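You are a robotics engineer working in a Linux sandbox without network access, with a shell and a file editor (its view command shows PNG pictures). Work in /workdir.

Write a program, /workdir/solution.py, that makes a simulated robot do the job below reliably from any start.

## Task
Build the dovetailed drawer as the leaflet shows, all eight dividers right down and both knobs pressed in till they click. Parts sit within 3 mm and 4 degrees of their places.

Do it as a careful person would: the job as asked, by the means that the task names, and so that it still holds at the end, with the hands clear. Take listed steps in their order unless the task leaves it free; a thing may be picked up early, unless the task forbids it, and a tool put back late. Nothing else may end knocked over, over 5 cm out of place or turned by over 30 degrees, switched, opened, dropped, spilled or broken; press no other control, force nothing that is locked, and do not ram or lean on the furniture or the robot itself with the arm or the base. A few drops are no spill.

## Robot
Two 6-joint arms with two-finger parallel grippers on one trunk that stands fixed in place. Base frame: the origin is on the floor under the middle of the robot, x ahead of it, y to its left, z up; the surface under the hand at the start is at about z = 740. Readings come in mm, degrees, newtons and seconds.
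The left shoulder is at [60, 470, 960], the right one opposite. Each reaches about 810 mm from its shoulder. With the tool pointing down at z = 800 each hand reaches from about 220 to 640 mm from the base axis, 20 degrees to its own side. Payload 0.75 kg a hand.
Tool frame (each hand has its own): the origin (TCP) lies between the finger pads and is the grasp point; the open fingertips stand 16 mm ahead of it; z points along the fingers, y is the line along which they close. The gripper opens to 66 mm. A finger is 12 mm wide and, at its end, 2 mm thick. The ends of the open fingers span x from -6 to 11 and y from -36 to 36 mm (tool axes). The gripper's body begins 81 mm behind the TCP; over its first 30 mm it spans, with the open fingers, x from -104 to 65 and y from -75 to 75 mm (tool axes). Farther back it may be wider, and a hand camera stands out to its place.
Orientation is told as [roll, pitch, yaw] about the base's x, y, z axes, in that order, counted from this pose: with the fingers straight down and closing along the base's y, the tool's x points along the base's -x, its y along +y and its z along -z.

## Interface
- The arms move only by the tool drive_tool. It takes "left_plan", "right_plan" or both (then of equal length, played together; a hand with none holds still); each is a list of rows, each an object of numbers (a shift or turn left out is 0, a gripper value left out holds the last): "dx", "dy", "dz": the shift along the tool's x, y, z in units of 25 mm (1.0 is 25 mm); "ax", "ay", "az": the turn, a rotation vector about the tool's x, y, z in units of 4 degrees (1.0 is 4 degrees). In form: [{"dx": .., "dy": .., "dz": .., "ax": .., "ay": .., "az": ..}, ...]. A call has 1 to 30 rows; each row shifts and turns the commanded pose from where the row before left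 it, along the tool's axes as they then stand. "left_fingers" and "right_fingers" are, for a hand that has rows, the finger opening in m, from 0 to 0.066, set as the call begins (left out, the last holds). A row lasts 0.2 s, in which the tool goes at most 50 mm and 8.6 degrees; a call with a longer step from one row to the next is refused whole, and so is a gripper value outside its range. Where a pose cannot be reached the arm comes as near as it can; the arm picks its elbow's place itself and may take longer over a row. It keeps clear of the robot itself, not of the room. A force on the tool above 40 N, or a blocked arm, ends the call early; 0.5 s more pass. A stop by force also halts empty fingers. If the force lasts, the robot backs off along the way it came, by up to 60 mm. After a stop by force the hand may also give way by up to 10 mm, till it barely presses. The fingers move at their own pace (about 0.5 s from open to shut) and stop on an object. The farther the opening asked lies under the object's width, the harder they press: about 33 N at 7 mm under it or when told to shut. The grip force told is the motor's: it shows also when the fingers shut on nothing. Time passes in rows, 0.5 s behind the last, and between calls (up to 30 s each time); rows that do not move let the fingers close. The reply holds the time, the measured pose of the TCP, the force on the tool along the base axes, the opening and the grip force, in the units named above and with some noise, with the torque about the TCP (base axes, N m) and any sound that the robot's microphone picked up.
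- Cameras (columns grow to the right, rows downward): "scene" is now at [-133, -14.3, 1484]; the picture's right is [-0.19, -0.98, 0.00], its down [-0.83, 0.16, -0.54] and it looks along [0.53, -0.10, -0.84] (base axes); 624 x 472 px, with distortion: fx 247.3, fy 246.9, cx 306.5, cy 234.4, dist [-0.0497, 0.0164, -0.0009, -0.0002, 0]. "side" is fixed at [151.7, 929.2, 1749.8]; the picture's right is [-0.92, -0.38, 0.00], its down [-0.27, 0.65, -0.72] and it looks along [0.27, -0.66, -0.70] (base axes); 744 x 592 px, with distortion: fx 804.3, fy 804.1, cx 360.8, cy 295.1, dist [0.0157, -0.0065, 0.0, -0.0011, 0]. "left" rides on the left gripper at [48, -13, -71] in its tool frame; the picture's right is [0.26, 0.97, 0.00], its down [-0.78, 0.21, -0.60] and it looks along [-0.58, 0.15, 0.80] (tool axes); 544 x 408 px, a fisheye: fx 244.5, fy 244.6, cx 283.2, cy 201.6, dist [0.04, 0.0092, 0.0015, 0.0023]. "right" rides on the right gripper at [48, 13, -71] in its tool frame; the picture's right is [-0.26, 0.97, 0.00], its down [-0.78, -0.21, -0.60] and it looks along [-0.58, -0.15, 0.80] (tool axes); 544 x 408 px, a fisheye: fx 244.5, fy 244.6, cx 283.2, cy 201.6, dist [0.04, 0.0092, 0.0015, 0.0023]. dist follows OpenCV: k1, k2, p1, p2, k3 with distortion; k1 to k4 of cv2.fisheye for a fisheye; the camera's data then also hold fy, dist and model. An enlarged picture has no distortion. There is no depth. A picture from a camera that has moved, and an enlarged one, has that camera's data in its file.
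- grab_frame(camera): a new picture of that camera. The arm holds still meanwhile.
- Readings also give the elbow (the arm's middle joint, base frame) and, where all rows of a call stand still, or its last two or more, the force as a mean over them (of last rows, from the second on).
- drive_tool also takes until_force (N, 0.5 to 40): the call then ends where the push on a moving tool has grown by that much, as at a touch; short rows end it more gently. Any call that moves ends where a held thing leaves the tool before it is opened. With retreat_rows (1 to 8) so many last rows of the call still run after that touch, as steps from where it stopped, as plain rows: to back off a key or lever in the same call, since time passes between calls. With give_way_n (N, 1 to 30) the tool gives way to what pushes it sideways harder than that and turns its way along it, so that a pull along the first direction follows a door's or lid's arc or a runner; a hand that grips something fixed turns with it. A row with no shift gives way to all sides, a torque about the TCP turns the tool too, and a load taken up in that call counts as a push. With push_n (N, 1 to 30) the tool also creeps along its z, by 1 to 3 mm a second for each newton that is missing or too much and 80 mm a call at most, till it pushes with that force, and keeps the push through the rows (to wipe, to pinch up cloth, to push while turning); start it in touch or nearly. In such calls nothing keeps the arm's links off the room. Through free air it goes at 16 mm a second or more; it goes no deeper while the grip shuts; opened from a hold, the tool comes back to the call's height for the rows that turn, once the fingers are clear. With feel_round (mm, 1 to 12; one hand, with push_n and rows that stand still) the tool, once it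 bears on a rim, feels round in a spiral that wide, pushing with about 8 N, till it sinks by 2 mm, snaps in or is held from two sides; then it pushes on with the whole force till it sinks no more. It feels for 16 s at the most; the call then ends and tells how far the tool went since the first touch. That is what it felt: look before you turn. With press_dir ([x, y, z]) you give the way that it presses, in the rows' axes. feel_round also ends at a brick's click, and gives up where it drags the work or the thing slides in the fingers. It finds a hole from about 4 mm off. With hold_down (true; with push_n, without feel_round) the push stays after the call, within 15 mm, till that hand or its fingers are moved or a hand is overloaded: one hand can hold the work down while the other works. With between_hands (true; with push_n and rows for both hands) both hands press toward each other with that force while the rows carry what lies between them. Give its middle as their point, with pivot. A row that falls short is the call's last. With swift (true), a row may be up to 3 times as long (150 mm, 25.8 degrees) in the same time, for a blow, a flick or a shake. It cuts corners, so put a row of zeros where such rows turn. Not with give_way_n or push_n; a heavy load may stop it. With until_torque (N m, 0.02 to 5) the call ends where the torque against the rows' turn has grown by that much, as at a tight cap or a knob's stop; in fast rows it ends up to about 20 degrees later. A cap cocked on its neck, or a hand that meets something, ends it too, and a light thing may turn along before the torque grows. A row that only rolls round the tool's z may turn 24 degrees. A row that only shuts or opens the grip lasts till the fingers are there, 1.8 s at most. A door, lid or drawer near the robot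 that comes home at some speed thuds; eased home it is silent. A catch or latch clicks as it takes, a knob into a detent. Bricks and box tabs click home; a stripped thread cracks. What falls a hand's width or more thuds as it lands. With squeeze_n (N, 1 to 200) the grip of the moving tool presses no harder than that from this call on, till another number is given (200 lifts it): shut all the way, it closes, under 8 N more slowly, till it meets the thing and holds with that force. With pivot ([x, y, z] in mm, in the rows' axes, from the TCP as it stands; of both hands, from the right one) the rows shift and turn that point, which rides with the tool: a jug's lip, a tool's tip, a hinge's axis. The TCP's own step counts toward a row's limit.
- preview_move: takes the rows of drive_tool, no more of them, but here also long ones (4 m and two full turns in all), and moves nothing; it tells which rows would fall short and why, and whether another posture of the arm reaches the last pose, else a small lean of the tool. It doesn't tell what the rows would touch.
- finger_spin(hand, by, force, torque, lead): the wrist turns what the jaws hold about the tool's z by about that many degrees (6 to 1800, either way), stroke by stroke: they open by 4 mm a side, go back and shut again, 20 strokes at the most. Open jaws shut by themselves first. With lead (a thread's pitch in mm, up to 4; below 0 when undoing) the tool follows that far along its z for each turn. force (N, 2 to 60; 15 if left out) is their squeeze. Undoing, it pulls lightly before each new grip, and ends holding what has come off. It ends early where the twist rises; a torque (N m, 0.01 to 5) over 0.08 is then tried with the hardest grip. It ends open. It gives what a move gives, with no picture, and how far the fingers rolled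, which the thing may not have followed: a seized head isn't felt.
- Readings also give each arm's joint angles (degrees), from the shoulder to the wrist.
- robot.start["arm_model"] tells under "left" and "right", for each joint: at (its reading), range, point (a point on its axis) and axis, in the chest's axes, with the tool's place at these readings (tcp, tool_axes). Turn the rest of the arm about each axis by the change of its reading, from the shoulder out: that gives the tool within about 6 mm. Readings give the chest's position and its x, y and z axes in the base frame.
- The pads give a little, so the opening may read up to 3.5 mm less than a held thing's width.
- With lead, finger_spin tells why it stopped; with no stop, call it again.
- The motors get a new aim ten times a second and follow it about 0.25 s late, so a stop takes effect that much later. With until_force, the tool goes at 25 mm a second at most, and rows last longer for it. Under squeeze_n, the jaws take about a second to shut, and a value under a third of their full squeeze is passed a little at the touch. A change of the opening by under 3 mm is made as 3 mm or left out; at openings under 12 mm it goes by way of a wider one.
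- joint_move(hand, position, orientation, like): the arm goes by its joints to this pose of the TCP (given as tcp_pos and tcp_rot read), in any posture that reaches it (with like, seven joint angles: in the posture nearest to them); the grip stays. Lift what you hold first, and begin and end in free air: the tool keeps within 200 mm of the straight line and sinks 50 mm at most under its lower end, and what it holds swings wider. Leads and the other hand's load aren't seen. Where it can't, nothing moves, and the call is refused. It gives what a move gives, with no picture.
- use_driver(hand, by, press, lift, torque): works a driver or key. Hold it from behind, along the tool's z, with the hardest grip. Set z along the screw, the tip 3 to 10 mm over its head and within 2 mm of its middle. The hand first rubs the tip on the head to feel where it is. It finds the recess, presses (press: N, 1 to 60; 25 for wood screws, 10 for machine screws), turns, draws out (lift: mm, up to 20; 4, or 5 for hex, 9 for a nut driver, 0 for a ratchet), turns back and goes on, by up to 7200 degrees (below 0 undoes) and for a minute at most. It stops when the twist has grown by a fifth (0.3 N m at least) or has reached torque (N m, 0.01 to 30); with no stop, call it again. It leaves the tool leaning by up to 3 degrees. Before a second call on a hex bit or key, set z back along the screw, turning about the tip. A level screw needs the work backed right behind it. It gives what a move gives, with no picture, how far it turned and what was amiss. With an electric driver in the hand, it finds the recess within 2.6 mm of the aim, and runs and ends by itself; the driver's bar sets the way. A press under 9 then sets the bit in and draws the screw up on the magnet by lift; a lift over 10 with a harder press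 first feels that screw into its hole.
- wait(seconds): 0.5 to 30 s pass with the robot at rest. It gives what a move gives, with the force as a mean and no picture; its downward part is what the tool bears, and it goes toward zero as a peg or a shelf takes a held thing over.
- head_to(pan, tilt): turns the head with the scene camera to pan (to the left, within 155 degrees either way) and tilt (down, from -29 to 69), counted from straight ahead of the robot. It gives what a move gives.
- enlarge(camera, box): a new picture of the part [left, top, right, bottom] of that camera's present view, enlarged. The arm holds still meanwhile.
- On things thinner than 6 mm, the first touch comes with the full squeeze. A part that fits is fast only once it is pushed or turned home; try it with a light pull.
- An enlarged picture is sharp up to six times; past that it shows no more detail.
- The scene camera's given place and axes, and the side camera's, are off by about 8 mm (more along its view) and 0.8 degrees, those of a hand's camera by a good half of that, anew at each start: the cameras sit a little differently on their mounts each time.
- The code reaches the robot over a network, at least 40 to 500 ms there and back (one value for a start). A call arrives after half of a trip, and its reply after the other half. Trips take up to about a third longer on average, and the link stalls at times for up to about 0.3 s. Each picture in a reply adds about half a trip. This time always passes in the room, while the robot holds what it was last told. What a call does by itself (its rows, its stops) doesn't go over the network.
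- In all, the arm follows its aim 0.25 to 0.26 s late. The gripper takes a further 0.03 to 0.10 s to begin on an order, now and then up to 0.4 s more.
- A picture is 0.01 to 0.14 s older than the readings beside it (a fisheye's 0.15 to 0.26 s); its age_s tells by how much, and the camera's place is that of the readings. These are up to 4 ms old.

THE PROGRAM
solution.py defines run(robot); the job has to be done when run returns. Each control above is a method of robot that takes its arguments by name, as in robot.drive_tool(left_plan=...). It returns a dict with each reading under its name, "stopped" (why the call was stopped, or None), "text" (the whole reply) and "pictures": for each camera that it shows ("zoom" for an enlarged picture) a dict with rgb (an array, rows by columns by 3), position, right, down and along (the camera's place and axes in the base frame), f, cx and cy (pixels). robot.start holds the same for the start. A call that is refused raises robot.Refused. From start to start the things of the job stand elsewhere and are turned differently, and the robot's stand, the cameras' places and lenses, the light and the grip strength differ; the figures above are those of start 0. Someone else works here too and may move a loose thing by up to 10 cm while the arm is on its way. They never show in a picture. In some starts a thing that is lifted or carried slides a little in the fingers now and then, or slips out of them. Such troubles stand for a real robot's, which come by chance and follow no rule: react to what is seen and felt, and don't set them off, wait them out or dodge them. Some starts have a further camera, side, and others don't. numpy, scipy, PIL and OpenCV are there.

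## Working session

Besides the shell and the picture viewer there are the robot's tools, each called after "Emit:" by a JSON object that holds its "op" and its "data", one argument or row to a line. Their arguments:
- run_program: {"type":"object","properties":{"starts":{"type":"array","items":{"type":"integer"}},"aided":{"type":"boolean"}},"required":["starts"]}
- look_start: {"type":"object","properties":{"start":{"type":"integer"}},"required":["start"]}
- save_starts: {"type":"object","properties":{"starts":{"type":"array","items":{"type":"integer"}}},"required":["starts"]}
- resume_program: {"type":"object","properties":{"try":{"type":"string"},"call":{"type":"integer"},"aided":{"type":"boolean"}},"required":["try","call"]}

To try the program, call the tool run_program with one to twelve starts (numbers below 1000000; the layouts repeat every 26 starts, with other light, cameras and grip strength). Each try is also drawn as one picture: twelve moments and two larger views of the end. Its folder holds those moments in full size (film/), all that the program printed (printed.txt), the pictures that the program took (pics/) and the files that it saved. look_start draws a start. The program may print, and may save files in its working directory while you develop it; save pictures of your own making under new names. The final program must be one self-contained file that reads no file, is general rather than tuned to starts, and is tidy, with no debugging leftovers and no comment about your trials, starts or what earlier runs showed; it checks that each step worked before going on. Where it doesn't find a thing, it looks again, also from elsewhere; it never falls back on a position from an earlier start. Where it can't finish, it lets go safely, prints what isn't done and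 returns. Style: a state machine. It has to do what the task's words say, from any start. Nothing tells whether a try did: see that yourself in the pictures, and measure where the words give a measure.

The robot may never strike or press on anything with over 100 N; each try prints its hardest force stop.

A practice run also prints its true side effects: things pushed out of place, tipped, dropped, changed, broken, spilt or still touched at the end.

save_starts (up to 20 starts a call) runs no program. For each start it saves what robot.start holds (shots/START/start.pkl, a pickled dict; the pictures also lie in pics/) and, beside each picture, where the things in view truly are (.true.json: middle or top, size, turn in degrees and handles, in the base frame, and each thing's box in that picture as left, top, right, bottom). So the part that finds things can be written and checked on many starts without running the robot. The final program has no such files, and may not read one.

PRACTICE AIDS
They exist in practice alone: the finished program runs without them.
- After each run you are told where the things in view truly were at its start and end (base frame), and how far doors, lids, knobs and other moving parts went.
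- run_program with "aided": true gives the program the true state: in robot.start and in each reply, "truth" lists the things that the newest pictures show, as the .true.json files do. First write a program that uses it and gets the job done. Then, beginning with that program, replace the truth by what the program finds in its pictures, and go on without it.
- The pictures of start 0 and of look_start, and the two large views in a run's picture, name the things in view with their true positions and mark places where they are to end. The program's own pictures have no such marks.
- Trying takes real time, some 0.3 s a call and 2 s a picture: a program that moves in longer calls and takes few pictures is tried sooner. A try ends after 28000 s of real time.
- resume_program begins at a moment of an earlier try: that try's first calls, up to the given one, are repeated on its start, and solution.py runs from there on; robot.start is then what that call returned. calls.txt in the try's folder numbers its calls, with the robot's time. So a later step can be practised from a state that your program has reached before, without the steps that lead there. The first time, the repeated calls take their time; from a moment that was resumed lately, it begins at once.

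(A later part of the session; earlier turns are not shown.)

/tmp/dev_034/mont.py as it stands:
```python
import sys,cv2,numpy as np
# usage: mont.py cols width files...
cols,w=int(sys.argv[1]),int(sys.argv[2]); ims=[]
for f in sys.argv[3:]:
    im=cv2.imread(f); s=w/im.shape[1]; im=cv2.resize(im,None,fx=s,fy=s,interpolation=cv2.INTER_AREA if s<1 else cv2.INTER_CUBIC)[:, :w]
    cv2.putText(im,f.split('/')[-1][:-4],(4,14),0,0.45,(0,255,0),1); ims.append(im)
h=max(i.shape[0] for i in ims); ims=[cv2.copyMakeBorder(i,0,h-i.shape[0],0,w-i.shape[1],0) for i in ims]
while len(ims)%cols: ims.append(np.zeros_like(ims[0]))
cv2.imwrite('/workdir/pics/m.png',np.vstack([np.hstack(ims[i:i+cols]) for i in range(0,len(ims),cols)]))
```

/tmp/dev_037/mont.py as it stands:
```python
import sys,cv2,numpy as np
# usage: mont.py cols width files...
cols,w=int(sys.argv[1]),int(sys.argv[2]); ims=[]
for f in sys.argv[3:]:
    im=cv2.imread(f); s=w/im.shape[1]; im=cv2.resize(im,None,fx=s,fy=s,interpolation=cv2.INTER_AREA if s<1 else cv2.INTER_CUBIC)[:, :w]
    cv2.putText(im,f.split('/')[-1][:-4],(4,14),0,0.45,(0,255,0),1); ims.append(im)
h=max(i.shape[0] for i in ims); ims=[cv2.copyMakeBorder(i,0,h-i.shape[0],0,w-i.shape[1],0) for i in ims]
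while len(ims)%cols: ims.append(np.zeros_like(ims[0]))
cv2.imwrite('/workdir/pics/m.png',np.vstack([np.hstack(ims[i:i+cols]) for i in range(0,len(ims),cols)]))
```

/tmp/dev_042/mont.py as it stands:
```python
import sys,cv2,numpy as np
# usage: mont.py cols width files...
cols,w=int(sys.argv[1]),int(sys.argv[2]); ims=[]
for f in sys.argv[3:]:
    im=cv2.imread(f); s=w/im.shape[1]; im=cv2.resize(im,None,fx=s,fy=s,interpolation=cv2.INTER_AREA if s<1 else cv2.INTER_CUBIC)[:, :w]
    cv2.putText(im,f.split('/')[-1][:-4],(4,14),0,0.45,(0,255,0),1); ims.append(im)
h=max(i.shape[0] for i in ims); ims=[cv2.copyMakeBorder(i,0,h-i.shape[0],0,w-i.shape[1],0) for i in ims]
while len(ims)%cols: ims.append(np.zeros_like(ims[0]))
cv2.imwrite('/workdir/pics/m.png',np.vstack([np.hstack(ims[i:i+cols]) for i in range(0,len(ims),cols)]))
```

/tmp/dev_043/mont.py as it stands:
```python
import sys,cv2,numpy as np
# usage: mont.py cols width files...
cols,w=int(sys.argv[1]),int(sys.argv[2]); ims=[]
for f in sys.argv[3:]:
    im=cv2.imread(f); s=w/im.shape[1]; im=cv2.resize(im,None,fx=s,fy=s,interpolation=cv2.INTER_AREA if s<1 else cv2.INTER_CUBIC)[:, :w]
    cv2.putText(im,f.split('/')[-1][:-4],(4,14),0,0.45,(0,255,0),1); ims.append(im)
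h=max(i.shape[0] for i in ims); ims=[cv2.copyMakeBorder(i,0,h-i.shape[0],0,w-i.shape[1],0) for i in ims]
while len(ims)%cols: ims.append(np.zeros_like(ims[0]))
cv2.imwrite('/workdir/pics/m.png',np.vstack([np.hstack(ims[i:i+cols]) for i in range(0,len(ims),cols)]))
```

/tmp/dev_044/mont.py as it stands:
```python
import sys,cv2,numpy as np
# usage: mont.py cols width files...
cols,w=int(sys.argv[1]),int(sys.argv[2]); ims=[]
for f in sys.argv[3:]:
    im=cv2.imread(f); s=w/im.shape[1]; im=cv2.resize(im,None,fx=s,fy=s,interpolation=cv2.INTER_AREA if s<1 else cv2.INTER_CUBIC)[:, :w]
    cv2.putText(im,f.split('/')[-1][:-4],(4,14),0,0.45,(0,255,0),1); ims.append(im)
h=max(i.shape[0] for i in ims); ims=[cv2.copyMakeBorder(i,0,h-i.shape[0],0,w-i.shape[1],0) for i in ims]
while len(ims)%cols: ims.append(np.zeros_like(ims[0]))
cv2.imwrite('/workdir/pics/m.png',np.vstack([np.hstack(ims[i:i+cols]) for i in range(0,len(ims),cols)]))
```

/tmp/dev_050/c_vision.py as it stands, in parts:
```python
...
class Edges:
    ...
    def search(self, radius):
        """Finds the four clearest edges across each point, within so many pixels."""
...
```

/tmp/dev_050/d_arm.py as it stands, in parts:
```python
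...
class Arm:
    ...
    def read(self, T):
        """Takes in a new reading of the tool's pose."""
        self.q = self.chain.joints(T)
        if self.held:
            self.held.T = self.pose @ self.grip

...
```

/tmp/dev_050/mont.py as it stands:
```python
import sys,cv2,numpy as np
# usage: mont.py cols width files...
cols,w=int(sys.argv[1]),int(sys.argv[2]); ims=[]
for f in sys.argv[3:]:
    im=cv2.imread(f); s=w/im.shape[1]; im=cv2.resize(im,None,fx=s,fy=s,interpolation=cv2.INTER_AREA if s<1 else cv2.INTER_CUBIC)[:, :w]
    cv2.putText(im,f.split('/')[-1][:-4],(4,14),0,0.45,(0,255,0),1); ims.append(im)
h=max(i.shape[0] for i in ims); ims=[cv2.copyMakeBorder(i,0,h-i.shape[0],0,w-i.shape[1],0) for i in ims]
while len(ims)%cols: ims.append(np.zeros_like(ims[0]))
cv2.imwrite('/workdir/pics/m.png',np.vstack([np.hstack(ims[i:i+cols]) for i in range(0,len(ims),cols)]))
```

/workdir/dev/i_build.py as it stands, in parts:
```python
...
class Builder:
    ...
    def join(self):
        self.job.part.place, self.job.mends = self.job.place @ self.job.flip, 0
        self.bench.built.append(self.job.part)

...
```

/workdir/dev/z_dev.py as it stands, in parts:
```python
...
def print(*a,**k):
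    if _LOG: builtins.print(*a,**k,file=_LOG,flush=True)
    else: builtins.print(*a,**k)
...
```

View /workdir/pics/m.png

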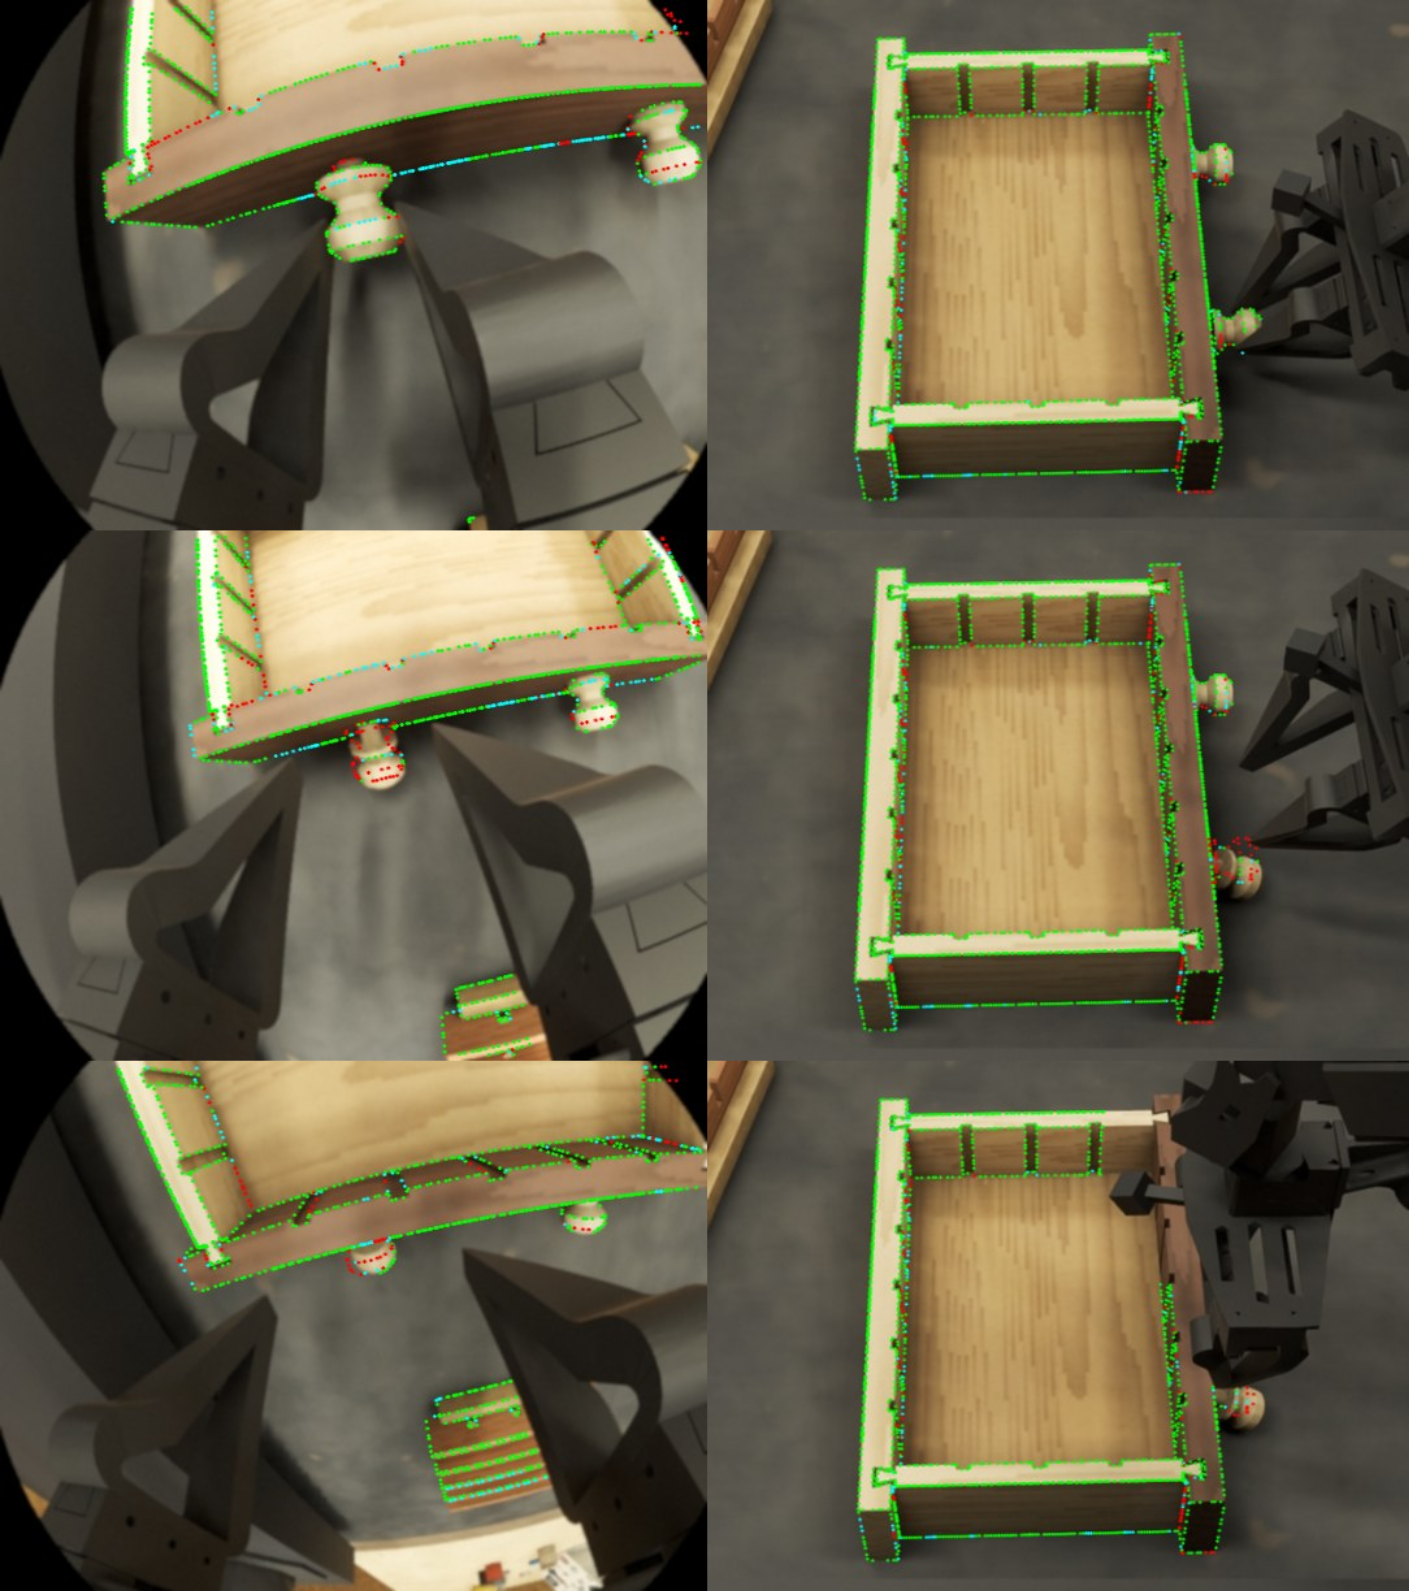

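```bash
cd /workdir; cat > /tmp/kn.py <<'E'
import re,glob,sys
for r in sys.argv[1:]:
  for f in sorted(glob.glob(f'runs/{r}_start*/log.txt')):
    L=open(f).read().split('\n')
    for i,l in enumerate(L):
        if re.match(r'\[\d+\] release knob',l):
            mv=L[i-2]; lk=L[i-1]
            o=lambda s:re.search(r'off \[([^\]]*)\]',s).group(1).split()[:3] if 'off' in s else '?'
            rest=[]
            for j in range(i+1,min(i+40,len(L))):
                if 'choose' in L[j]: break
                if L[j].startswith('checked'):
                    s=re.search(r'part (\S+) pl (\S+)',L[j-1]); rest.append('%s(%s %s)'%(re.search(r'\[([^\]]*)\]',L[j]).group(1).split()[0],s.group(1),s.group(2)))
                if 'FAILED' in L[j]: rest.append('FAIL')
            print(f[5:-8],l.split()[3],' '.join(o(mv)),'|',' '.join(o(lk)),'|',*rest)
E
python /tmp/kn.py 049 050; grep -n "def knob" -A22 dev/b_shapes.py; grep -n "def placed" -A22 dev/c_vision.py;  grep -n "def clarity" -A4 dev/*.py
```

```text
049_start104 1 -1.8 0.6 -0.6 | -3.4 0.4 -0.4 | -2.4(0.71/128 0.67) -0.1(0.75/70 0.71)
049_start104 2 -0.8 -0.4 -0.8 | -1.4 -0.3 -1.2 | -2.3(0.72/123 0.70) -0.2(0.70/58 0.66)
049_start105 1 -1.4 -0.2 -1.2 | -1.4 -0.3 -1.1 | -1.5(0.75/112 0.68) -0.2(0.75/87 0.71)
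049_start105 2 -1.2 -0.4 -0.6 | -1.6 -0.2 -0.9 | -1.8(0.76/110 0.70) -0.0(0.74/87 0.70)
049_start106 1 -1.6 0.4 -0.7 | -1.6 -0.3 -0.4 | -2.0(0.76/128 0.72) -0.2(0.71/87 0.68)
049_start106 2 -0.9 -0.4 -0.8 | -1.3 -0.6 -0.9 | -1.7(0.70/107 0.66) -0.1(0.71/58 0.63)
049_start107 1 -1.1 -0.3 -0.3 | -1.4 0.0 -0.3 | -1.7(0.71/105 0.66) -0.2(0.63/91 0.60)
049_start107 2 -1.1 -0.2 -0.1 | -1.4 0.2 -0.2 | -2.0(0.73/114 0.71) -0.1(0.66/92 0.65)
049_start108 1 -0.8 -0.4 -0.5 | -1.4 -0.6 -0.5 | -1.9(0.76/113 0.71) -0.2(0.72/93 0.68)
049_start108 2 -1.0 0.2 -0.9 | -1.4 0.1 -1.1 | -1.7(0.75/108 0.71) -0.1(0.72/58 0.69)
049_start109 1 -0.3 -0.3 -0.8 | -1.4 0.4 -1.1 | -1.5(0.74/100 0.69) -0.2(0.69/92 0.65)
049_start109 2 -1.0 -0.5 -1.8 | -1.4 -0.5 -1.2 | -2.0(0.78/116 0.75) -0.2(0.78/56 0.74)
049_start110 1 -0.9 -0.6 -0.5 | -1.3 -0.6 -0.3 | -1.9(0.75/125 0.73) -0.2(0.73/70 0.66)
049_start110 2 -0.2 -0.5 -0.8 | -1.5 -0.6 -0.7 | -2.2(0.74/129 0.74) -0.2(0.63/89 0.62)
049_start111 1 -0.9 0.2 -0.3 | -1.5 0.3 -0.7 | -1.4(0.73/92 0.66) -0.2(0.73/82 0.69)
049_start111 2 -0.8 -0.8 -0.8 | -1.6 -0.4 -0.8 | -1.5(0.72/86 0.68) -0.1(0.70/89 0.66)
049_start112 1 -1.2 -0.3 -0.9 | -1.4 -0.3 -1.2 | -1.6(0.75/106 0.70) -0.3(0.64/78 0.60)
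049_start112 2 -0.8 -0.0 -0.5 | -1.4 -0.1 -0.8 | -1.6(0.77/104 0.71) -0.1(0.72/78 0.69)
049_start113 1 -1.6 -0.8 -0.7 | -1.0 -1.1 -1.4 | -1.9(0.66/121 0.66) -0.1(0.65/73 0.60)
049_start113 2 -1.1 -0.3 -0.5 | -1.6 -0.4 -0.4 | -2.1(0.69/115 0.68) -0.3(0.68/56 0.66)
049_start114 1 -0.9 -0.4 -0.7 | -1.4 -0.3 -0.5 | -1.8(0.77/101 0.75) -0.2(0.72/85 0.67)
049_start114 2 -1.2 -0.3 -1.1 | -1.4 -0.5 -0.8 | -1.8(0.79/104 0.76) -0.2(0.67/82 0.64)
049_start115 1 -0.2 -0.1 0.0 | -1.4 0.2 0.4 | -1.2(0.74/107 0.71) -0.1(0.75/78 0.72)
049_start115 2 -0.6 -0.2 -0.5 | -1.6 -0.4 -0.6 | -1.8(0.74/124 0.72) -0.2(0.73/58 0.71)
050_start116 1 -1.1 0.2 -0.7 | -1.5 0.1 -0.8 | -1.7(0.76/125 0.72) -0.1(0.71/95 0.67)
050_start116 2 -1.3 -0.1 -0.5 | -1.4 -0.1 -0.3 | -1.7(0.73/106 0.69) -0.0(0.71/95 0.69)
050_start118 1 -1.2 0.8 -0.7 | -1.3 -0.0 -0.3 | -1.8(0.82/117 0.78) -0.3(0.76/57 0.73)
050_start118 2 -1.1 -1.0 -1.1 | -1.4 -0.9 -1.2 | -2.0(0.75/115 0.71) -0.1(0.76/79 0.72)
050_start119 1 -1.9 0.3 -0.2 | -1.9 0.4 -0.1 | -1.8(0.76/126 0.72) -0.3(0.74/59 0.71)
050_start119 2 -0.4 0.6 -0.3 | -1.8 -0.0 -0.2 | -1.5(0.80/121 0.78) -0.2(0.76/60 0.73)
050_start122 1 -1.2 -0.2 -0.9 | -1.5 -0.4 -1.1 | -1.7(0.77/115 0.75) -0.2(0.75/69 0.72)
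050_start123 1 -1.0 -0.5 -0.3 | -1.3 -0.4 -0.0 | -1.4(0.77/98 0.74) -0.3(0.78/54 0.72)
050_start123 2 -0.5 0.3 -0.4 | -1.6 0.1 -0.6 | -1.7(0.72/83 0.67) -0.2(0.77/55 0.74)
050_start124 1 -1.3 -0.5 -0.6 | -1.3 -0.7 -0.8 | -1.8(0.69/120 0.67) -0.2(0.63/89 0.57)
050_start124 2 -3.2 -0.6 0.2 | -4.8 -0.8 0.1 | -2.4(0.21/110 0.24) FAIL
050_start125 1 -1.2 0.1 0.1 | -1.4 0.2 -0.1 | -1.9(0.69/125 0.68) -0.2(0.72/87 0.71)
050_start125 2 -0.5 -0.4 -0.6 | -1.3 -0.2 -0.9 | -2.1(0.76/129 0.74) -0.3(0.66/57 0.64)
050_start126 1 -1.2 -0.0 -0.6 | -1.4 -0.6 -0.5 | -1.7(0.77/126 0.73) -0.2(0.76/74 0.73)
050_start126 2 -1.3 -0.5 -0.7 | -1.6 -0.6 -0.6 | -2.4(0.70/122 0.67) -0.2(0.76/56 0.73)
050_start128 1 -1.1 0.2 -0.4 | -1.5 -0.1 -0.6 | -1.7(0.73/122 0.69) -0.2(0.82/57 0.76)
050_start128 2 -1.0 0.0 -0.9 | -1.7 -0.2 -0.9 | -1.5(0.75/125 0.72) -0.2(0.65/87 0.62)
147:def knob_solid():
148-    """Along x, the peg ahead; the origin is where the peg leaves the flange."""
149-    profile = [[(PEG, 3.4), (PEG - 1.6, 5), (0, 5)], [(0, 12), (-3, 12), (-7, 7)], [(-7, 7), (-11, 7)],
150-               [(-11, 7), (-16, 12), (-22, 12), (-26, 8)]]
151-    angles = np.arange(24) * np.pi / 12
152-    return Solid([[(x, r * np.cos(a), r * np.sin(a)) for x, r in part for a in angles] for part in profile])
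153-
154-
155-def tray_solid():
156-    rails = [box((-24, 24), (y - 2, y + 2), (8, 13)) for y in (-43, -17, 17, 43)]
157-    return Solid([box((-28, 28), (-60, 60), (0, 8))] + rails, top=8)
158-
159-
160-def finger_corners(side):
161-    """In the tool's axes, with the pad at y = 0: the blade, and the knuckle behind it."""
162-    blade = box((-2.4, 7.5), (0, 1.7 * side), [TIP]) + box((-24.3, 19.6), (6 * side, 28.5 * side), [-45])
163-    return blade, box((-25, 28), (6 * side, 35 * side), (-81, -40))
164-
165-
166-def finger_solid(side):
167-    """The blade alone, with the edges of its front part."""
168-    solid = Solid(finger_corners(side)[:1])
169-    solid.rank[solid.point[:, 2] < -35] = np.inf
330:    def placed(self, bodies, axes=(0, 1)):
331-        """The support of the edges that fix the bodies' place along each of these axes of the first: the least."""
332-        parts = [e for e in self.edges if e.body in bodies]
333-        if not parts:
334-            return 0.6
335-        weights = (np.vstack([e.facing for e in parts]) @ bodies[0].T[:3, axes]) ** 2
336-        return ((np.concatenate([e.support() for e in parts]) @ weights + 3) / (weights.sum(0) + 5)).min()
dev/b_shapes.py:204:def clarity(body):
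dev/b_shapes.py-205-    """How well the edges of a body show, as against those of a board: a knob's are round and faint."""
dev/b_shapes.py-206-    return 0.7 if body.kind == "knob" else 1.0
dev/b_shapes.py-207-
dev/b_shapes.py-208-
```

```bash
cd /workdir; cat dev/h_grasp.py; sed -n 150,335p dev/d_arm.py
```

```text
# ---------------------------------------------------------------- grasps

def clearance(T, openings, points):
    """The room between the gripper at this pose and these points, for each opening."""
    local = carry(inverse(T), points)
    local = np.vstack([local[np.linalg.norm(local + 50 * EZ, axis=1) < 140], 140 * EZ])
    palm = min(PALM.depth(local).min(), carry(T, np.vstack(PALM.corners))[:, 2].min() - TABLE) - 4
    local[:, 1] = abs(local[:, 1])
    tips = [carry(T, box((-2.4, 7.5), (-opening / 2, opening / 2), [TIP]))[:, 2].min() - TABLE for opening in openings]
    fingers = [FINGERS[1].depth(local - EY * opening / 2).min() for opening in openings]
    return np.minimum(np.minimum(fingers, palm), 7 + 4 * np.array(tips))


def edge_points(bodies, but=None):
    deck = np.array([(178, y, 832) for y in range(-600, 600, 4)])
    return np.vstack([deck] + [carry(body.T, body.solid.point[::2]) for body in bodies if body is not but])


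def leanings(point, roll_deg=0, aside=0):
    """Tool poses that put the fingertips on a point from above, leaning along x by different angles.

    With aside it is the tip of the open finger toward -y, and with roll the tool also points toward +y."""
    return [pose(point, turn(EX * roll_deg * DEG) @ turn(EY * tilt * DEG) @ turn(EZ * yaw) @ DOWN)
            @ pose((-2.5, aside * np.cos(yaw), -TIP)) for tilt in range(-55, 56, 5) for yaw in (0, np.pi)]


def pointing_out(heading, distance):
    """The axes of a tool that leans just enough to reach so far from the shoulder."""
    return turn(EZ * heading) @ turn(-EY * np.arcsin(np.clip((distance - 555) / 216, 0, 0.8))) @ DOWN


def slant(T):
    """The cost of a tool that does not point straight down."""
    return 16 * (1 + T[2, 2])


class Grasp:
    """A hold on a part: the tool's pose in the part's frame, and the way to take the part and to seat it."""

    # The height of the fingertips in the part's frame, and their places along it, between grooves and notches.
    PLACES = dict(side=(WALL - 24, (-19.5, 19.5)), back=(WALL - 26, (-19.7, 19.7, -59, 59)),
                  face=(WALL - 26, (-19.7, 19.7, -59, 59)), long=(DIVIDER - 17, (-59, 59)),
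                  short=(DIVIDER - 14, (-19.5, 19.5, -16, 16, -23, 23)), knob=(-3.5, (-19,)))
    MARGINS = np.array([11, 9, 7, 5, 3.5, 0])
    CRAMPED, STOPOVER, HOPELESS = 12, 35, 90

    def __init__(self, arm, part, hold, cost=0.0):
        self.arm, self.part, self.hold, self.cost = arm, part, hold, cost
        self.opening = self.release = min(66, span(part, hold) + 16)
        self.flip, self.drop, self.lack = np.eye(4), 0, 0

    @property
    def from_top(self):
        return self.hold[2, 2] < -0.3

    @property
    def cramped(self):
        return self.arm is None or self.lack > self.CRAMPED

    @property
    def lead(self):
        """A divider goes in with the end first that is nearer to the fingers."""
        return np.sign(carry(self.hold, EZ * TIP)[0])

    @staticmethod
    def holds(part):
        """Tool poses in the part's frame, each with its cost. A fallen part may also be held by its edges or its foot."""
        height, offsets = Grasp.PLACES[part.kind]
        holds = [(hold, (offset / 30) ** 2 * (part.kind in BOARDS)) for offset in offsets for hold in leanings((offset, 0, height))]
        if part.kind == "knob":
            # The lower corner of a leaning fingertip has to stay above the rails of the tray.
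            return [(pose(axes=turn(EX * roll * DEG)) @ pose((6 * hold[0, 2], 0, 5 * abs(hold[0, 2]) + abs(roll) / 9)) @ hold,
                     (roll / 4) ** 2) for hold, _ in holds for roll in (0, 10, -10, 18, -18)]
        if part.T[2, 2] < 0.9:
            half = THICKNESS[part.kind] / 2
            rise = part.solid.middle[2] + max(0.7 - half, half - 11) - height
            holds += [(about(part.solid.middle, EX * k * np.pi / 2) @ lifted(hold, k % 2 * (rise + 5 * abs(hold[0, 2]))), cost + 5)
                      for hold, cost in holds[:92] for k in (1, 2, 3)]
        return holds

    def room(self, T, points):
        """The cost of the fingers' lack of room with the part at this pose, and their best opening."""
        width = span(self.part, self.hold)
        openings = np.minimum(width + 2 * self.MARGINS, 66)
        clear = clearance(T @ self.hold, openings, points)
        shutting = np.minimum.accumulate(clear[::-1])[::-1]
        room = np.min([(openings - width) / 2, clear, 7 + 3 * shutting], axis=0)
        return (max(0, 7 - room.max()) / 1.5) ** 2, openings[np.argmax(room[:-1])]

    def strain_over(self, seat):
        """A divider comes tilted. Its leading end should be in the hand camera's view; as a touch makes the arm
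        give outward, a long divider should also lead with its outer end."""
        strain = self.arm.strain(seat @ self.hold, 65)
        if self.part.kind not in DIVIDERS or strain > self.HOPELESS:
            return strain
        end = self.lead * self.part.solid.high[0]
        unseen, inner = self.hold[0, 0] * end < 0, (seat[:3, 3] - self.arm.chain.shoulder) @ seat[:3, 0] * end < 0
        tilted = lifted(seat, RIM - 10) @ pose(axes=turn(EY * 10 / end)) @ self.hold
        return max(strain, self.arm.strain(tilted, 30)) + 6 * unseen + 6 * inner * (self.part.kind == "long")

    def plan_seating(self, seat, points, limit):
        """Gives the cost, or else the limit. A divider may go in either way round, and be let go a little over its seat."""
        ways = 1 + (self.part.kind in DIVIDERS)
        for flip in (np.eye(4), flat(0, 0, 0, np.pi))[:ways * self.from_top]:
            strain = self.strain_over(seat @ flip)
            for drop in (0, 13)[:ways]:
                if strain + 0.7 * drop < limit:
                    lack, opening = self.room(lifted(seat @ flip, drop), points)
                    if strain + 0.7 * drop + lack < limit:
                        limit, self.flip, self.drop, self.release = strain + 0.7 * drop + lack, flip, drop, opening
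        return limit

    @classmethod
    def plan(cls, arms, part, seat, points, stopovers):
        """The easiest grasp. One that does not serve at the seat costs a stopover, the more if there were some already."""
        stopover = cls.STOPOVER * (1 + stopovers)
        grasps = [cls(arm, part, hold, cost + slant(part.T @ hold) + arm.strain(part.T @ hold, 50))
                  for hold, cost in cls.holds(part) if (part.T @ hold)[2, 2] < 0.2 for arm in arms]
        best = cls(None, part, DOWN, cls.HOPELESS + stopover)
        for grasp in sorted(grasps, key=lambda grasp: grasp.cost):
            if grasp.cost > min(best.cost, cls.HOPELESS):
                break
            grasp.lack, grasp.opening = grasp.room(part.T, points)
            grasp.cost += grasp.lack
            grasp.cost += grasp.plan_seating(seat, points, min(stopover, best.cost - grasp.cost + 1))
            best = min(best, grasp, key=lambda grasp: grasp.cost)
        return best
    @property
    def opening(self):
        return self.rig.reply[self.hand + "_width"]

    @property
    def squeeze(self):
        return self.rig.reply[self.hand + "_finger_force"]

    def grips(self, part):
        return -4.5 < self.opening - span(part, inverse(part.T) @ self.pose) < 1.5

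    def read(self, T):
        """Takes in a new reading of the tool's pose."""
        self.q = self.chain.joints(T)
        if self.held:
            self.held.T = self.pose @ self.grip

    def read_camera(self, T):
        """Takes in the camera's pose, which is newer than the last reading; the two agree on average."""
        self.pictures += 1
        seen = inverse(tool_pose(self.rig.reply, self.hand)) @ T
        self.given_mount = between(self.given_mount, seen, 1 / self.pictures)
        self.read(T @ inverse(self.given_mount))

    def fingers(self, T, solids=FINGERS, kind="arm"):
        return [Body(kind, T @ pose(EY * side * self.opening / 2), solids[side]) for side in (-1, 1)]

    def bodies(self):
        links = self.chain.frames(self.q)
        return self.fingers(self.pose) + [Body("arm", self.pose, PALM)] + [Body("arm", links[k], LINK) for k in (1, 2)]

    def aim_for(self, q, heading):
        """The commanded pose that brings the joints to these readings when they come in these directions."""
        upper, fore = np.sin(np.cumsum(q[1:3]))
        load = 0.55 * upper + 0.45 * fore
        sag = np.array([0, 1.9 * load, 0.4, 0, 0, 0])
        friction = np.array([0.12, 0.25 + 1.15 * load, 0.43, 0.13, 0.16, 0.15])
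        return nudged(self.chain.tool(q - (sag - heading * friction) * DEG), self.bias)

    def send(self, aims, opening=None, **options):
        """Plays commanded poses; gives the reason if the arm was stopped."""
        rows = []
        for aim in aims:
            start, (distance, angle) = self.aim, apart(self.aim, aim)
            count = int(max(distance / 48, angle / (8.3 * DEG))) + 1
            for k in range(1, count + 1):
                step = inverse(self.aim) @ between(start, aim, k / count)
                rows.append(dict(zip(("dx", "dy", "dz", "ax", "ay", "az"),
                                     np.r_[step[:3, 3] / 25, turn_of(step) / (4 * DEG)].tolist())))
                self.aim = between(start, aim, k / count)
        if opening is not None:
            options[self.hand + "_fingers"] = float(np.clip(opening, 0, 66)) / 1000
        for k in range(0, len(rows), 30):
            reply = self.rig.call("drive_tool", **{self.hand + "_plan": rows[k:k + 30]}, **options)
            if reply["stopped"] or "out of reach" in reply["text"]:
                self.wanted, self.aim = self.q, self.chain.tool(self.q)
                return reply["stopped"] or "out of reach"
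        return None

    def follow(self, path, opening=None, learning=0.3):
        """Goes through these joint readings, one a row. Coming down in free air, it learns by how much it misses."""
        aims = []
        for q in path:
            moves = np.abs(q - self.wanted) > self.STILL
            self.heading = np.where(moves, np.sign(q - self.wanted), self.heading)
            self.wanted = np.where(moves, q, self.wanted)
            aims.append(self.aim_for(q, self.heading))
        self.wanted = path[-1]
        stopped = self.send(aims + aims[-1:], opening)
        if stopped:
            raise Trouble(f"the {self.hand} arm was stopped: {stopped}")
        if self.heading[1] > 0:
            miss = twist(self.chain.tool(self.q), self.chain.tool(self.wanted))
            self.bias = np.clip(self.bias + learning * miss, -self.MOST_BIAS, self.MOST_BIAS)

    def straight(self, start, goal, step):
        """The joint readings along a straight line between true poses, so many mm apart."""
        distance, angle = apart(start, goal)
        count = int(max(distance, angle * 250) / step) + 1
        return [self.joints(between(start, goal, k / count)) for k in range(1, count + 1)]

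    def joints(self, T):
        return np.clip(self.calibration.joints(self.in_reach(T)), JOINT_LOW, JOINT_HIGH)

    def line(self, goal, step=20.0, **options):
        self.follow(self.straight(self.planned, goal, step), **options)

    def home_in(self, via, goal, tolerance, tries=5):
        """Comes to the goal by the same short way again and again, till it ends within the tolerance."""
        limits = np.r_[tolerance, tolerance, max(tolerance, 0.8), [0.7 * tolerance * DEG] * 3]
        for k in range(tries):
            self.follow(self.straight(self.planned, via, 5) + self.straight(via, goal, 1.5), learning=0)
            miss = twist(self.pose, self.planned)
            if np.abs(miss / limits).max() < 1 + k / 4 or miss[2] < -7:
                break
            self.bias = np.clip(self.bias + 0.6 * miss, -self.MOST_BIAS, self.MOST_BIAS)

    @staticmethod
    def miss_between(A, B):
        return np.linalg.norm(twist(A, B) * (1, 1, 0.5, 50, 50, 100))

    def in_reach(self, T):
        """The pose, drawn toward the shoulder where it lies too far out."""
        wrist = T[:3, 3] - T[:3, 2] * self.chain.palm - self.chain.shoulder
        return pose(-unit(wrist * (1, 1, 0)) * max(0, np.linalg.norm(wrist) - REACH - 8)) @ T

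    def lowest(self, T):
        """The height of the lowest point of the fingers and their load, with the tool at this pose."""
        points = [carry(T, box([0], (-33, 33), [TIP]))] + ([Body(self.held.kind, T @ self.grip).corners()] if self.held else [])
        return np.vstack(points)[:, 2].min()

    def overhead(self, T):
        """The pose raised till the hand and its load pass over everything on the table."""
        return lifted(T, max(0, OVERHEAD - self.lowest(T)))

    def travel(self, goal, opening=None):
        """Rises, goes across on the near side of the table, and comes down at the goal."""
        start = self.planned
        up, over = self.overhead(start), self.overhead(goal)
        marks = [up[:3, 3], over[:3, 3]]
        if np.linalg.norm(marks[0] - marks[1]) > 150:
            marks[1:1] = [np.r_[min(mark[0], 470), mark[1:]] for mark in marks]
        way = np.cumsum([0] + [np.linalg.norm(b - a) + 1e-6 for a, b in zip(marks, marks[1:])])
        swing = np.linspace(*(self.calibration.joints(self.in_reach(T)) for T in (up, over)), 9)
        yaws = np.unwrap([np.arctan2(*self.calibration.tool(q)[1::-1, 1]) for q in swing])
        yaw = yaws[-1] - yaws[0]
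        count = int(max(way[-1] / 28, abs(yaw) / (5 * DEG), np.ptp(swing, axis=0).max() / (6 * DEG))) + 4
        path = self.straight(start, up, 20.0)
        for share in (1 - np.cos(np.linspace(0, np.pi, count)[1:])) / 2:
            axes = turn(EZ * yaw * share) @ between(up, pose(axes=turn(-EZ * yaw)) @ over, share)[:3, :3]
            place = np.array([np.interp(share * way[-1], way, axis) for axis in np.transpose(marks)])
            path.append(self.joints(self.overhead(pose(place, axes))))
        self.follow(path + self.straight(over, goal, 20.0), opening=opening)

    def withdraw(self):
        if apart(self.pose, self.rest)[0] > 40:
            self.travel(self.rest)

    def strain(self, T, height=0):
        """0 for a pose that is reached with ease, also from this height above it."""
        q = self.calibration.joints(T)
        wrist = np.linalg.norm(self.chain.frames(q)[4][:3, 3] - self.chain.shoulder)
        tightness = (1 - np.minimum(q - JOINT_LOW, JOINT_HIGH - q) / self.JOINT_MARGINS).clip(0)
        strain = (20 * (tightness ** 2).sum() + (max(0, wrist - REACH + 45) / 30) ** 2 + (max(0, wrist - REACH) / 2) ** 2
                  + self.miss_between(self.calibration.tool(q.clip(JOINT_LOW, JOINT_HIGH)), T))
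        return max(strain, self.strain(lifted(T, height))) if height and strain < 100 else strain

    def jump(self, goal):
        """Goes by the robot's own joint move, after which the commanded pose is known exactly."""
        q, self.bias = self.joints(goal), np.zeros(6)
        self.heading = np.where(np.abs(q - self.wanted) > 0.5 * DEG, np.sign(q - self.wanted), self.heading)
        aim = self.aim_for(q, self.heading)
        angles = Rotation.from_matrix(aim[:3, :3] @ DOWN).as_euler("xyz", degrees=True)
        self.rig.call("joint_move", hand=self.hand, position=aim[:3, 3].tolist(), orientation=angles.tolist(),
                      like=list(self.rig.reply[self.hand + "_joint angles"]))
        self.wanted, self.aim = q, aim

    def back_off(self, shift):
        """Leaves what the tool has pressed on, from wherever the robot's own pressing has left its aim."""
        self.send([pose(shift * share) @ self.aim for share in np.linspace(0.2, 1, 5)])
        self.jump(self.pose)

    def set_fingers(self, opening, rows=4):
        self.send([self.aim] * rows, opening)


class Rig:
    """The robot with its newest readings."""

    def __init__(self, robot):
        self.robot, self.reply = robot, robot.start
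        self.left, self.right = self.arms = Arm(self, "left"), Arm(self, "right")

    def call(self, control, **arguments):
        try:
            self.reply = getattr(self.robot, control)(**arguments)
        except self.robot.Refused as refusal:
            raise Trouble(f"{control} was refused: {refusal}") from None
        for arm in self.arms:
            arm.read(tool_pose(self.reply, arm.hand))
        return self.reply

    def picture(self, camera, box=None):
        if box is None:
            return self.robot.grab_frame(camera=camera)["pictures"][camera]
        return self.robot.enlarge(camera=camera, box=[int(v) for v in box])["pictures"]["zoom"]
```

```bash
cd /workdir; for s in 120 121 122; do echo == $s; grep -v "^  move" runs/050_start$s/log.txt | awk '/DROP knob/{f=1} f' | grep -v "recover\|survey\|choose\|look" | head -40 | cut -c1-150; done; cat > /tmp/ck.py <<'E'
import re,glob,sys,collections,numpy as np
D=collections.defaultdict(list)
for r in sys.argv[1:]:
  for f in sorted(glob.glob(f'runs/{r}_start*/log.txt')):
    st=None
    for l in open(f):
        m=re.match(r'\[\d+\] (\w+) (.*) t=',l)
        if m: st=(re.sub(r' \d','',m.group(2)),m.group(1))
        m=re.search(r'look.* pl (\S+)',l)
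        if m and st[1] in('check','revisit','pinch_knob','press_down'): D[st].append(float(m.group(1)))
for k in sorted(D): print(k,len(D[k]),np.sort(D[k])[:7])
E
python /tmp/ck.py 049 050
```

```text
== 120
   DROP knob 1 h 57 [-10.4   0.2   5.5] [30.4 -1.7  0.0]
knob 1: dropped on purpose
[237] search knob 1 t=466 real=611
   fallen knob 0.32 [ 689.2 -326.4  768.1] [-8.9 17.7 -0.9]
   fallen knob 0.22 [ 685.2 -296.2  778.1] [-128.6  -57.8 -129.6]
knob 1: the fallen knob is not to be seen
[246] search knob 1 t=497 real=668
   fallen knob 0.36 [ 679.8 -327.4  765.7] [-29.8  53.3 -88.2]
   fallen knob 0.29 [ 698.2 -328.5  764.1] [-179.7   -6.0  142.0]
knob 1: the fallen knob is not to be seen
[255] search knob 1 t=528 real=716
   fallen knob 0.25 [ 563.8 -303.1  794.8] [ 74.5  12.5 -17.5]
   fallen knob 0.24 [780.8 -57.5 750.0] [ 107.0    3.0   28.0]
knob 1: the fallen knob is not to be seen
[264] search knob 1 t=558 real=765
   fallen knob 0.47 [ 781.0 -139.2  753.2] [-5.3 -6.3 22.6]
   fallen knob 0.17 [ 751.7 -129.5  769.6] [140.4 -30.9  19.6]
knob 1: the fallen knob is not to be seen
[273] search knob 1 t=590 real=829
   fallen knob 0.36 [ 816.2 -138.6  758.0] [-135.2  -22.3   48.9]
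   fallen knob 0.37 [ 777.3 -101.5  746.2] [-94.3  -3.6 -20.5]
knob 1: the fallen knob is not to be seen
[282] search knob 1 t=625 real=901
   fallen knob 0.44 [ 820.6 -138.4  755.2] [ 178.5    8.0   96.7]
   fallen knob 0.34 [770.4 -85.7 753.3] [ 40.8 -12.8  23.1]
knob 1: the fallen knob is not to be seen
[291] search knob 1 t=661 real=966
   fallen knob 0.44 [ 778.1 -135.7  755.5] [-137.8  -27.4  155.6]
   fallen knob 0.37 [775.8 -88.0 751.1] [-95.8  12.3  99.1]
knob 1: the fallen knob is not to be seen
[300] search knob 1 t=697 real=1029
   fallen knob 0.39 [821.3 -81.0 754.0] [  58.0   22.9 -129.5]
   fallen knob 0.37 [ 777.0 -100.8  749.8] [  96.1   11.6 -176.7]
knob 1: the fallen knob is not to be seen
END real 1061
== 121
   DROP knob 1 h 64 [20.0 -3.7 -2.3] [-1.1 -9.5 -0.0]
knob 1: dropped on purpose
[299] search knob 1 t=586 real=769
   fallen knob 0.35 [ 652.6 -328.5  774.9] [  39.2    9.5 -172.7]
   fallen knob 0.39 [ 651.1 -339.4  772.8] [-157.7   -1.5  162.9]
knob 1: the fallen knob is not to be seen
[308] search knob 1 t=615 real=828
   fallen knob 0.16 [ 652.5 -278.0  765.1] [-99.7  -2.2   4.7]
   fallen knob 0.29 [ 670.6 -328.7  779.9] [  -3.3  -10.0 -152.9]
knob 1: the fallen knob is not to be seen
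[317] search knob 1 t=646 real=900
   fallen knob 0.32 [ 662.5 -325.6  776.6] [  17.8  -19.4 -162.6]
   fallen knob 0.29 [ 854.6 -162.2  757.4] [-155.3  -21.2   71.2]
knob 1: the fallen knob is not to be seen
[326] search knob 1 t=678 real=954
   fallen knob 0.35 [ 655.2 -270.0  764.8] [36.4 -8.1  3.7]
   fallen knob 0.41 [ 852.3 -161.4  757.6] [-28.7  50.3 -75.9]
knob 1: the fallen knob is not to be seen
[335] search knob 1 t=711 real=1020
   fallen knob 0.45 [795.7 -76.7 747.6] [-178.4    8.7 -112.4]
   fallen knob 0.31 [725.0 -60.0 761.2] [-114.4  -74.1  -45.2]
knob 1: the fallen knob is not to be seen
[344] search knob 1 t=745 real=1080
   fallen knob 0.52 [787.7 -73.7 753.9] [ 116.6  -21.0 -106.5]
   fallen knob 0.33 [728.0 -44.3 756.6] [ -8.4 -14.5 -88.0]
knob 1: the fallen knob is not to be seen
[354] search knob 1 t=782 real=1133
   fallen knob 0.46 [739.7 -73.5 758.4] [-59.7  21.4 -86.7]
   fallen knob 0.37 [ 857.9 -158.2  754.9] [-105.9   12.0  -99.4]
knob 1: the fallen knob is not to be seen
[363] search knob 1 t=815 real=1186
   fallen knob 0.41 [781.7 -74.9 760.0] [  0.0 -88.6  96.8]
   fallen knob 0.42 [783.2 -17.6 756.0] [ 56.6  28.0  85.2]
knob 1: the fallen knob is not to be seen
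END real 1212
== 122
   DROP knob 1 h 71 [-4.8 -5.3  4.2] [  6.1  14.4   0.0]
knob 1: dropped on purpose
[238] search knob 1 t=472 real=641
   fallen knob 0.34 [ 632.8 -367.6  766.4] [155.6 -42.7 125.5]
   fallen knob 0.26 [ 679.0 -362.2  760.2] [-25.3   0.1  -0.1]
knob 1: the fallen knob is not to be seen
[247] search knob 1 t=501 real=689
   fallen knob 0.30 [ 647.2 -350.9  768.7] [ -33.7   88.6 -172.2]
   fallen knob 0.48 [ 843.6 -251.5  752.6] [171.8 -31.5  72.2]
knob 1: the fallen knob is not to be seen
[256] search knob 1 t=530 real=740
   fallen knob 0.36 [ 645.8 -350.9  768.6] [-100.7   87.9 -101.8]
   fallen knob 0.38 [ 837.3 -248.6  757.5] [-35.8  32.6  55.9]
knob 1: the fallen knob is not to be seen
[265] search knob 1 t=560 real=785
   fallen knob 0.48 [ 773.8 -154.5  754.8] [-9.5 39.5 -0.1]
   fallen knob 0.53 [ 845.6 -252.1  751.3] [-14.6  36.5 -95.0]
[268] reach knob 1 t=577 real=817
  grasp right tilt 30 at -16 open 46/46 cost 3.5 drop 0 top True inner True unseen False
[272] take knob 1 t=590 real=827
[278] bring knob 1 t=600 real=838
[281] start_knob knob 1 t=607 real=849
[294] release knob 1 t=629 real=881
[296] check knob 1 t=634 real=887
checked knob 1 [-1.7 -0.3 -1.0 -0.1 -0.1 -0.2] [-1.0 -1.0]  -> pinch_knob
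[298] pinch_knob knob 1 t=634 real=893
   NOTE 304 heard snap
[306] check knob 1 t=658 real=915
checked knob 1 [-0.2 -0.1 -0.1  0.0 -0.1  0.2] [-0.1 -0.1]  -> None
knob 2: no hand can take it
[316] search knob 2 t=676 real=956
   fallen knob 0.65 [ 838.7 -250.3  756.9] [ -15.2   35.8 -161.7]
   fallen knob 0.54 [ 834.3 -249.2  760.0] [ -15.0   35.7 -162.8]
knob 2: no hand can take it
[326] search knob 2 t=712 real=1020
   fallen knob 0.56 [ 834.8 -249.5  759.4] [-14.6  36.0   0.5]
   fallen knob 0.54 [ 839.8 -250.3  754.5] [-19.5  22.1  24.1]
knob 2: no hand can take it
[336] search knob 2 t=749 real=1078
   fallen knob 0.40 [ 795.6 -118.1  746.5] [75.4 -5.7 85.4]
('knob', 'check') 116 [0.24 0.32 0.47 0.51 0.53 0.56 0.57]
('knob', 'pinch_knob') 40 [0.48 0.5  0.51 0.55 0.55 0.56 0.57]
('knob', 'revisit') 16 [0.23 0.58 0.63 0.63 0.64 0.64 0.65]
('long divider', 'check') 118 [0.49 0.5  0.51 0.53 0.53 0.53 0.55]
('long divider', 'press_down') 4 [0.56 0.57 0.58 0.62]
('short divider', 'check') 200 [0.39 0.41 0.42 0.43 0.46 0.47 0.48]
('short divider', 'press_down') 2 [0.48 0.56]
('short divider', 'revisit') 18 [0.36 0.48 0.49 0.52 0.53 0.53 0.56]
('the back', 'check') 44 [0.57 0.65 0.66 0.67 0.69 0.69 0.7 ]
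('the back', 'press_down') 4 [0.66 0.71 0.71 0.79]
('the back', 'revisit') 15 [0.61 0.69 0.71 0.73 0.75 0.75 0.76]
('the face', 'check') 52 [0.53 0.57 0.57 0.57 0.59 0.59 0.59]
('the face', 'revisit') 15 [0.59 0.64 0.64 0.65 0.65 0.65 0.69]
('the far side', 'check') 51 [0.5  0.57 0.63 0.64 0.66 0.66 0.67]
('the near side', 'check') 58 [0.56 0.57 0.58 0.59 0.59 0.59 0.6 ]
```

```bash
cd /workdir; grep -v "^  move" runs/050_start117/log.txt | grep -n "DROP\|MOVED" ; awk '/\[123\] reach/{f=1} /\[130\] recover/{exit} f' runs/050_start117/log.txt | cut -c1-170; ls runs/050_start117/F_*; d=runs/050_start117; python dev/mont.py 2 800 $d/L_0125.jpg $d/L_0128.jpg $d/L_0159.jpg $d/L_0172.jpg $d/F_0184.jpg $d/L_0194.jpg $d/F_0206.jpg $d/F_0215.jpg
```

```text
21:   DROP the far side h 46 [-10.2   4.7   8.4] [ -3.3 -22.2  -0.0]
51:   MOVED the near side 35 at 28 yaw 6
[123] reach the near side t=276 real=338
  grasp right tilt 0 at 20 open 19/34 cost 21.7 drop 0 top True inner True unseen True
  move 124 r 11 miss [ 0.2 -1.2  0.1 -0.4 -0.2  0.0] F [ 3.0  1.0  3.0] w 18.9 
  look 125 corr [-1.0 -0.8  0.3  0.0 -0.2  0.2] sup 0.50 0.69 part 0.56/879 pl 0.50 foc 0.50  3s
[127] take the near side t=286 real=348
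  move 128 r 5 miss [ 0.7 -1.2 -0.7 -0.1  0.1  0.1] F [-13.0  -4.0   3.0] w 18.9 
  look 128 corr [-0.0  0.1  0.0  0.0 -0.1 -0.0] sup 0.47 part 0.33/341 pl 0.32 foc 0.60  3s
  move 130 r 10 miss [ 6.8 -3.3 13.4  0.5 -1.1 -0.5] F [-10.0  -7.0  13.0] w 20.8 
the near side: the fingers don't come down round it
runs/050_start117/F_0071.jpg
runs/050_start117/F_0123.jpg
runs/050_start117/F_0141.jpg
runs/050_start117/F_0158.jpg
runs/050_start117/F_0171.jpg
runs/050_start117/F_0184.jpg
runs/050_start117/F_0193.jpg
runs/050_start117/F_0206.jpg
runs/050_start117/F_0215.jpg
```

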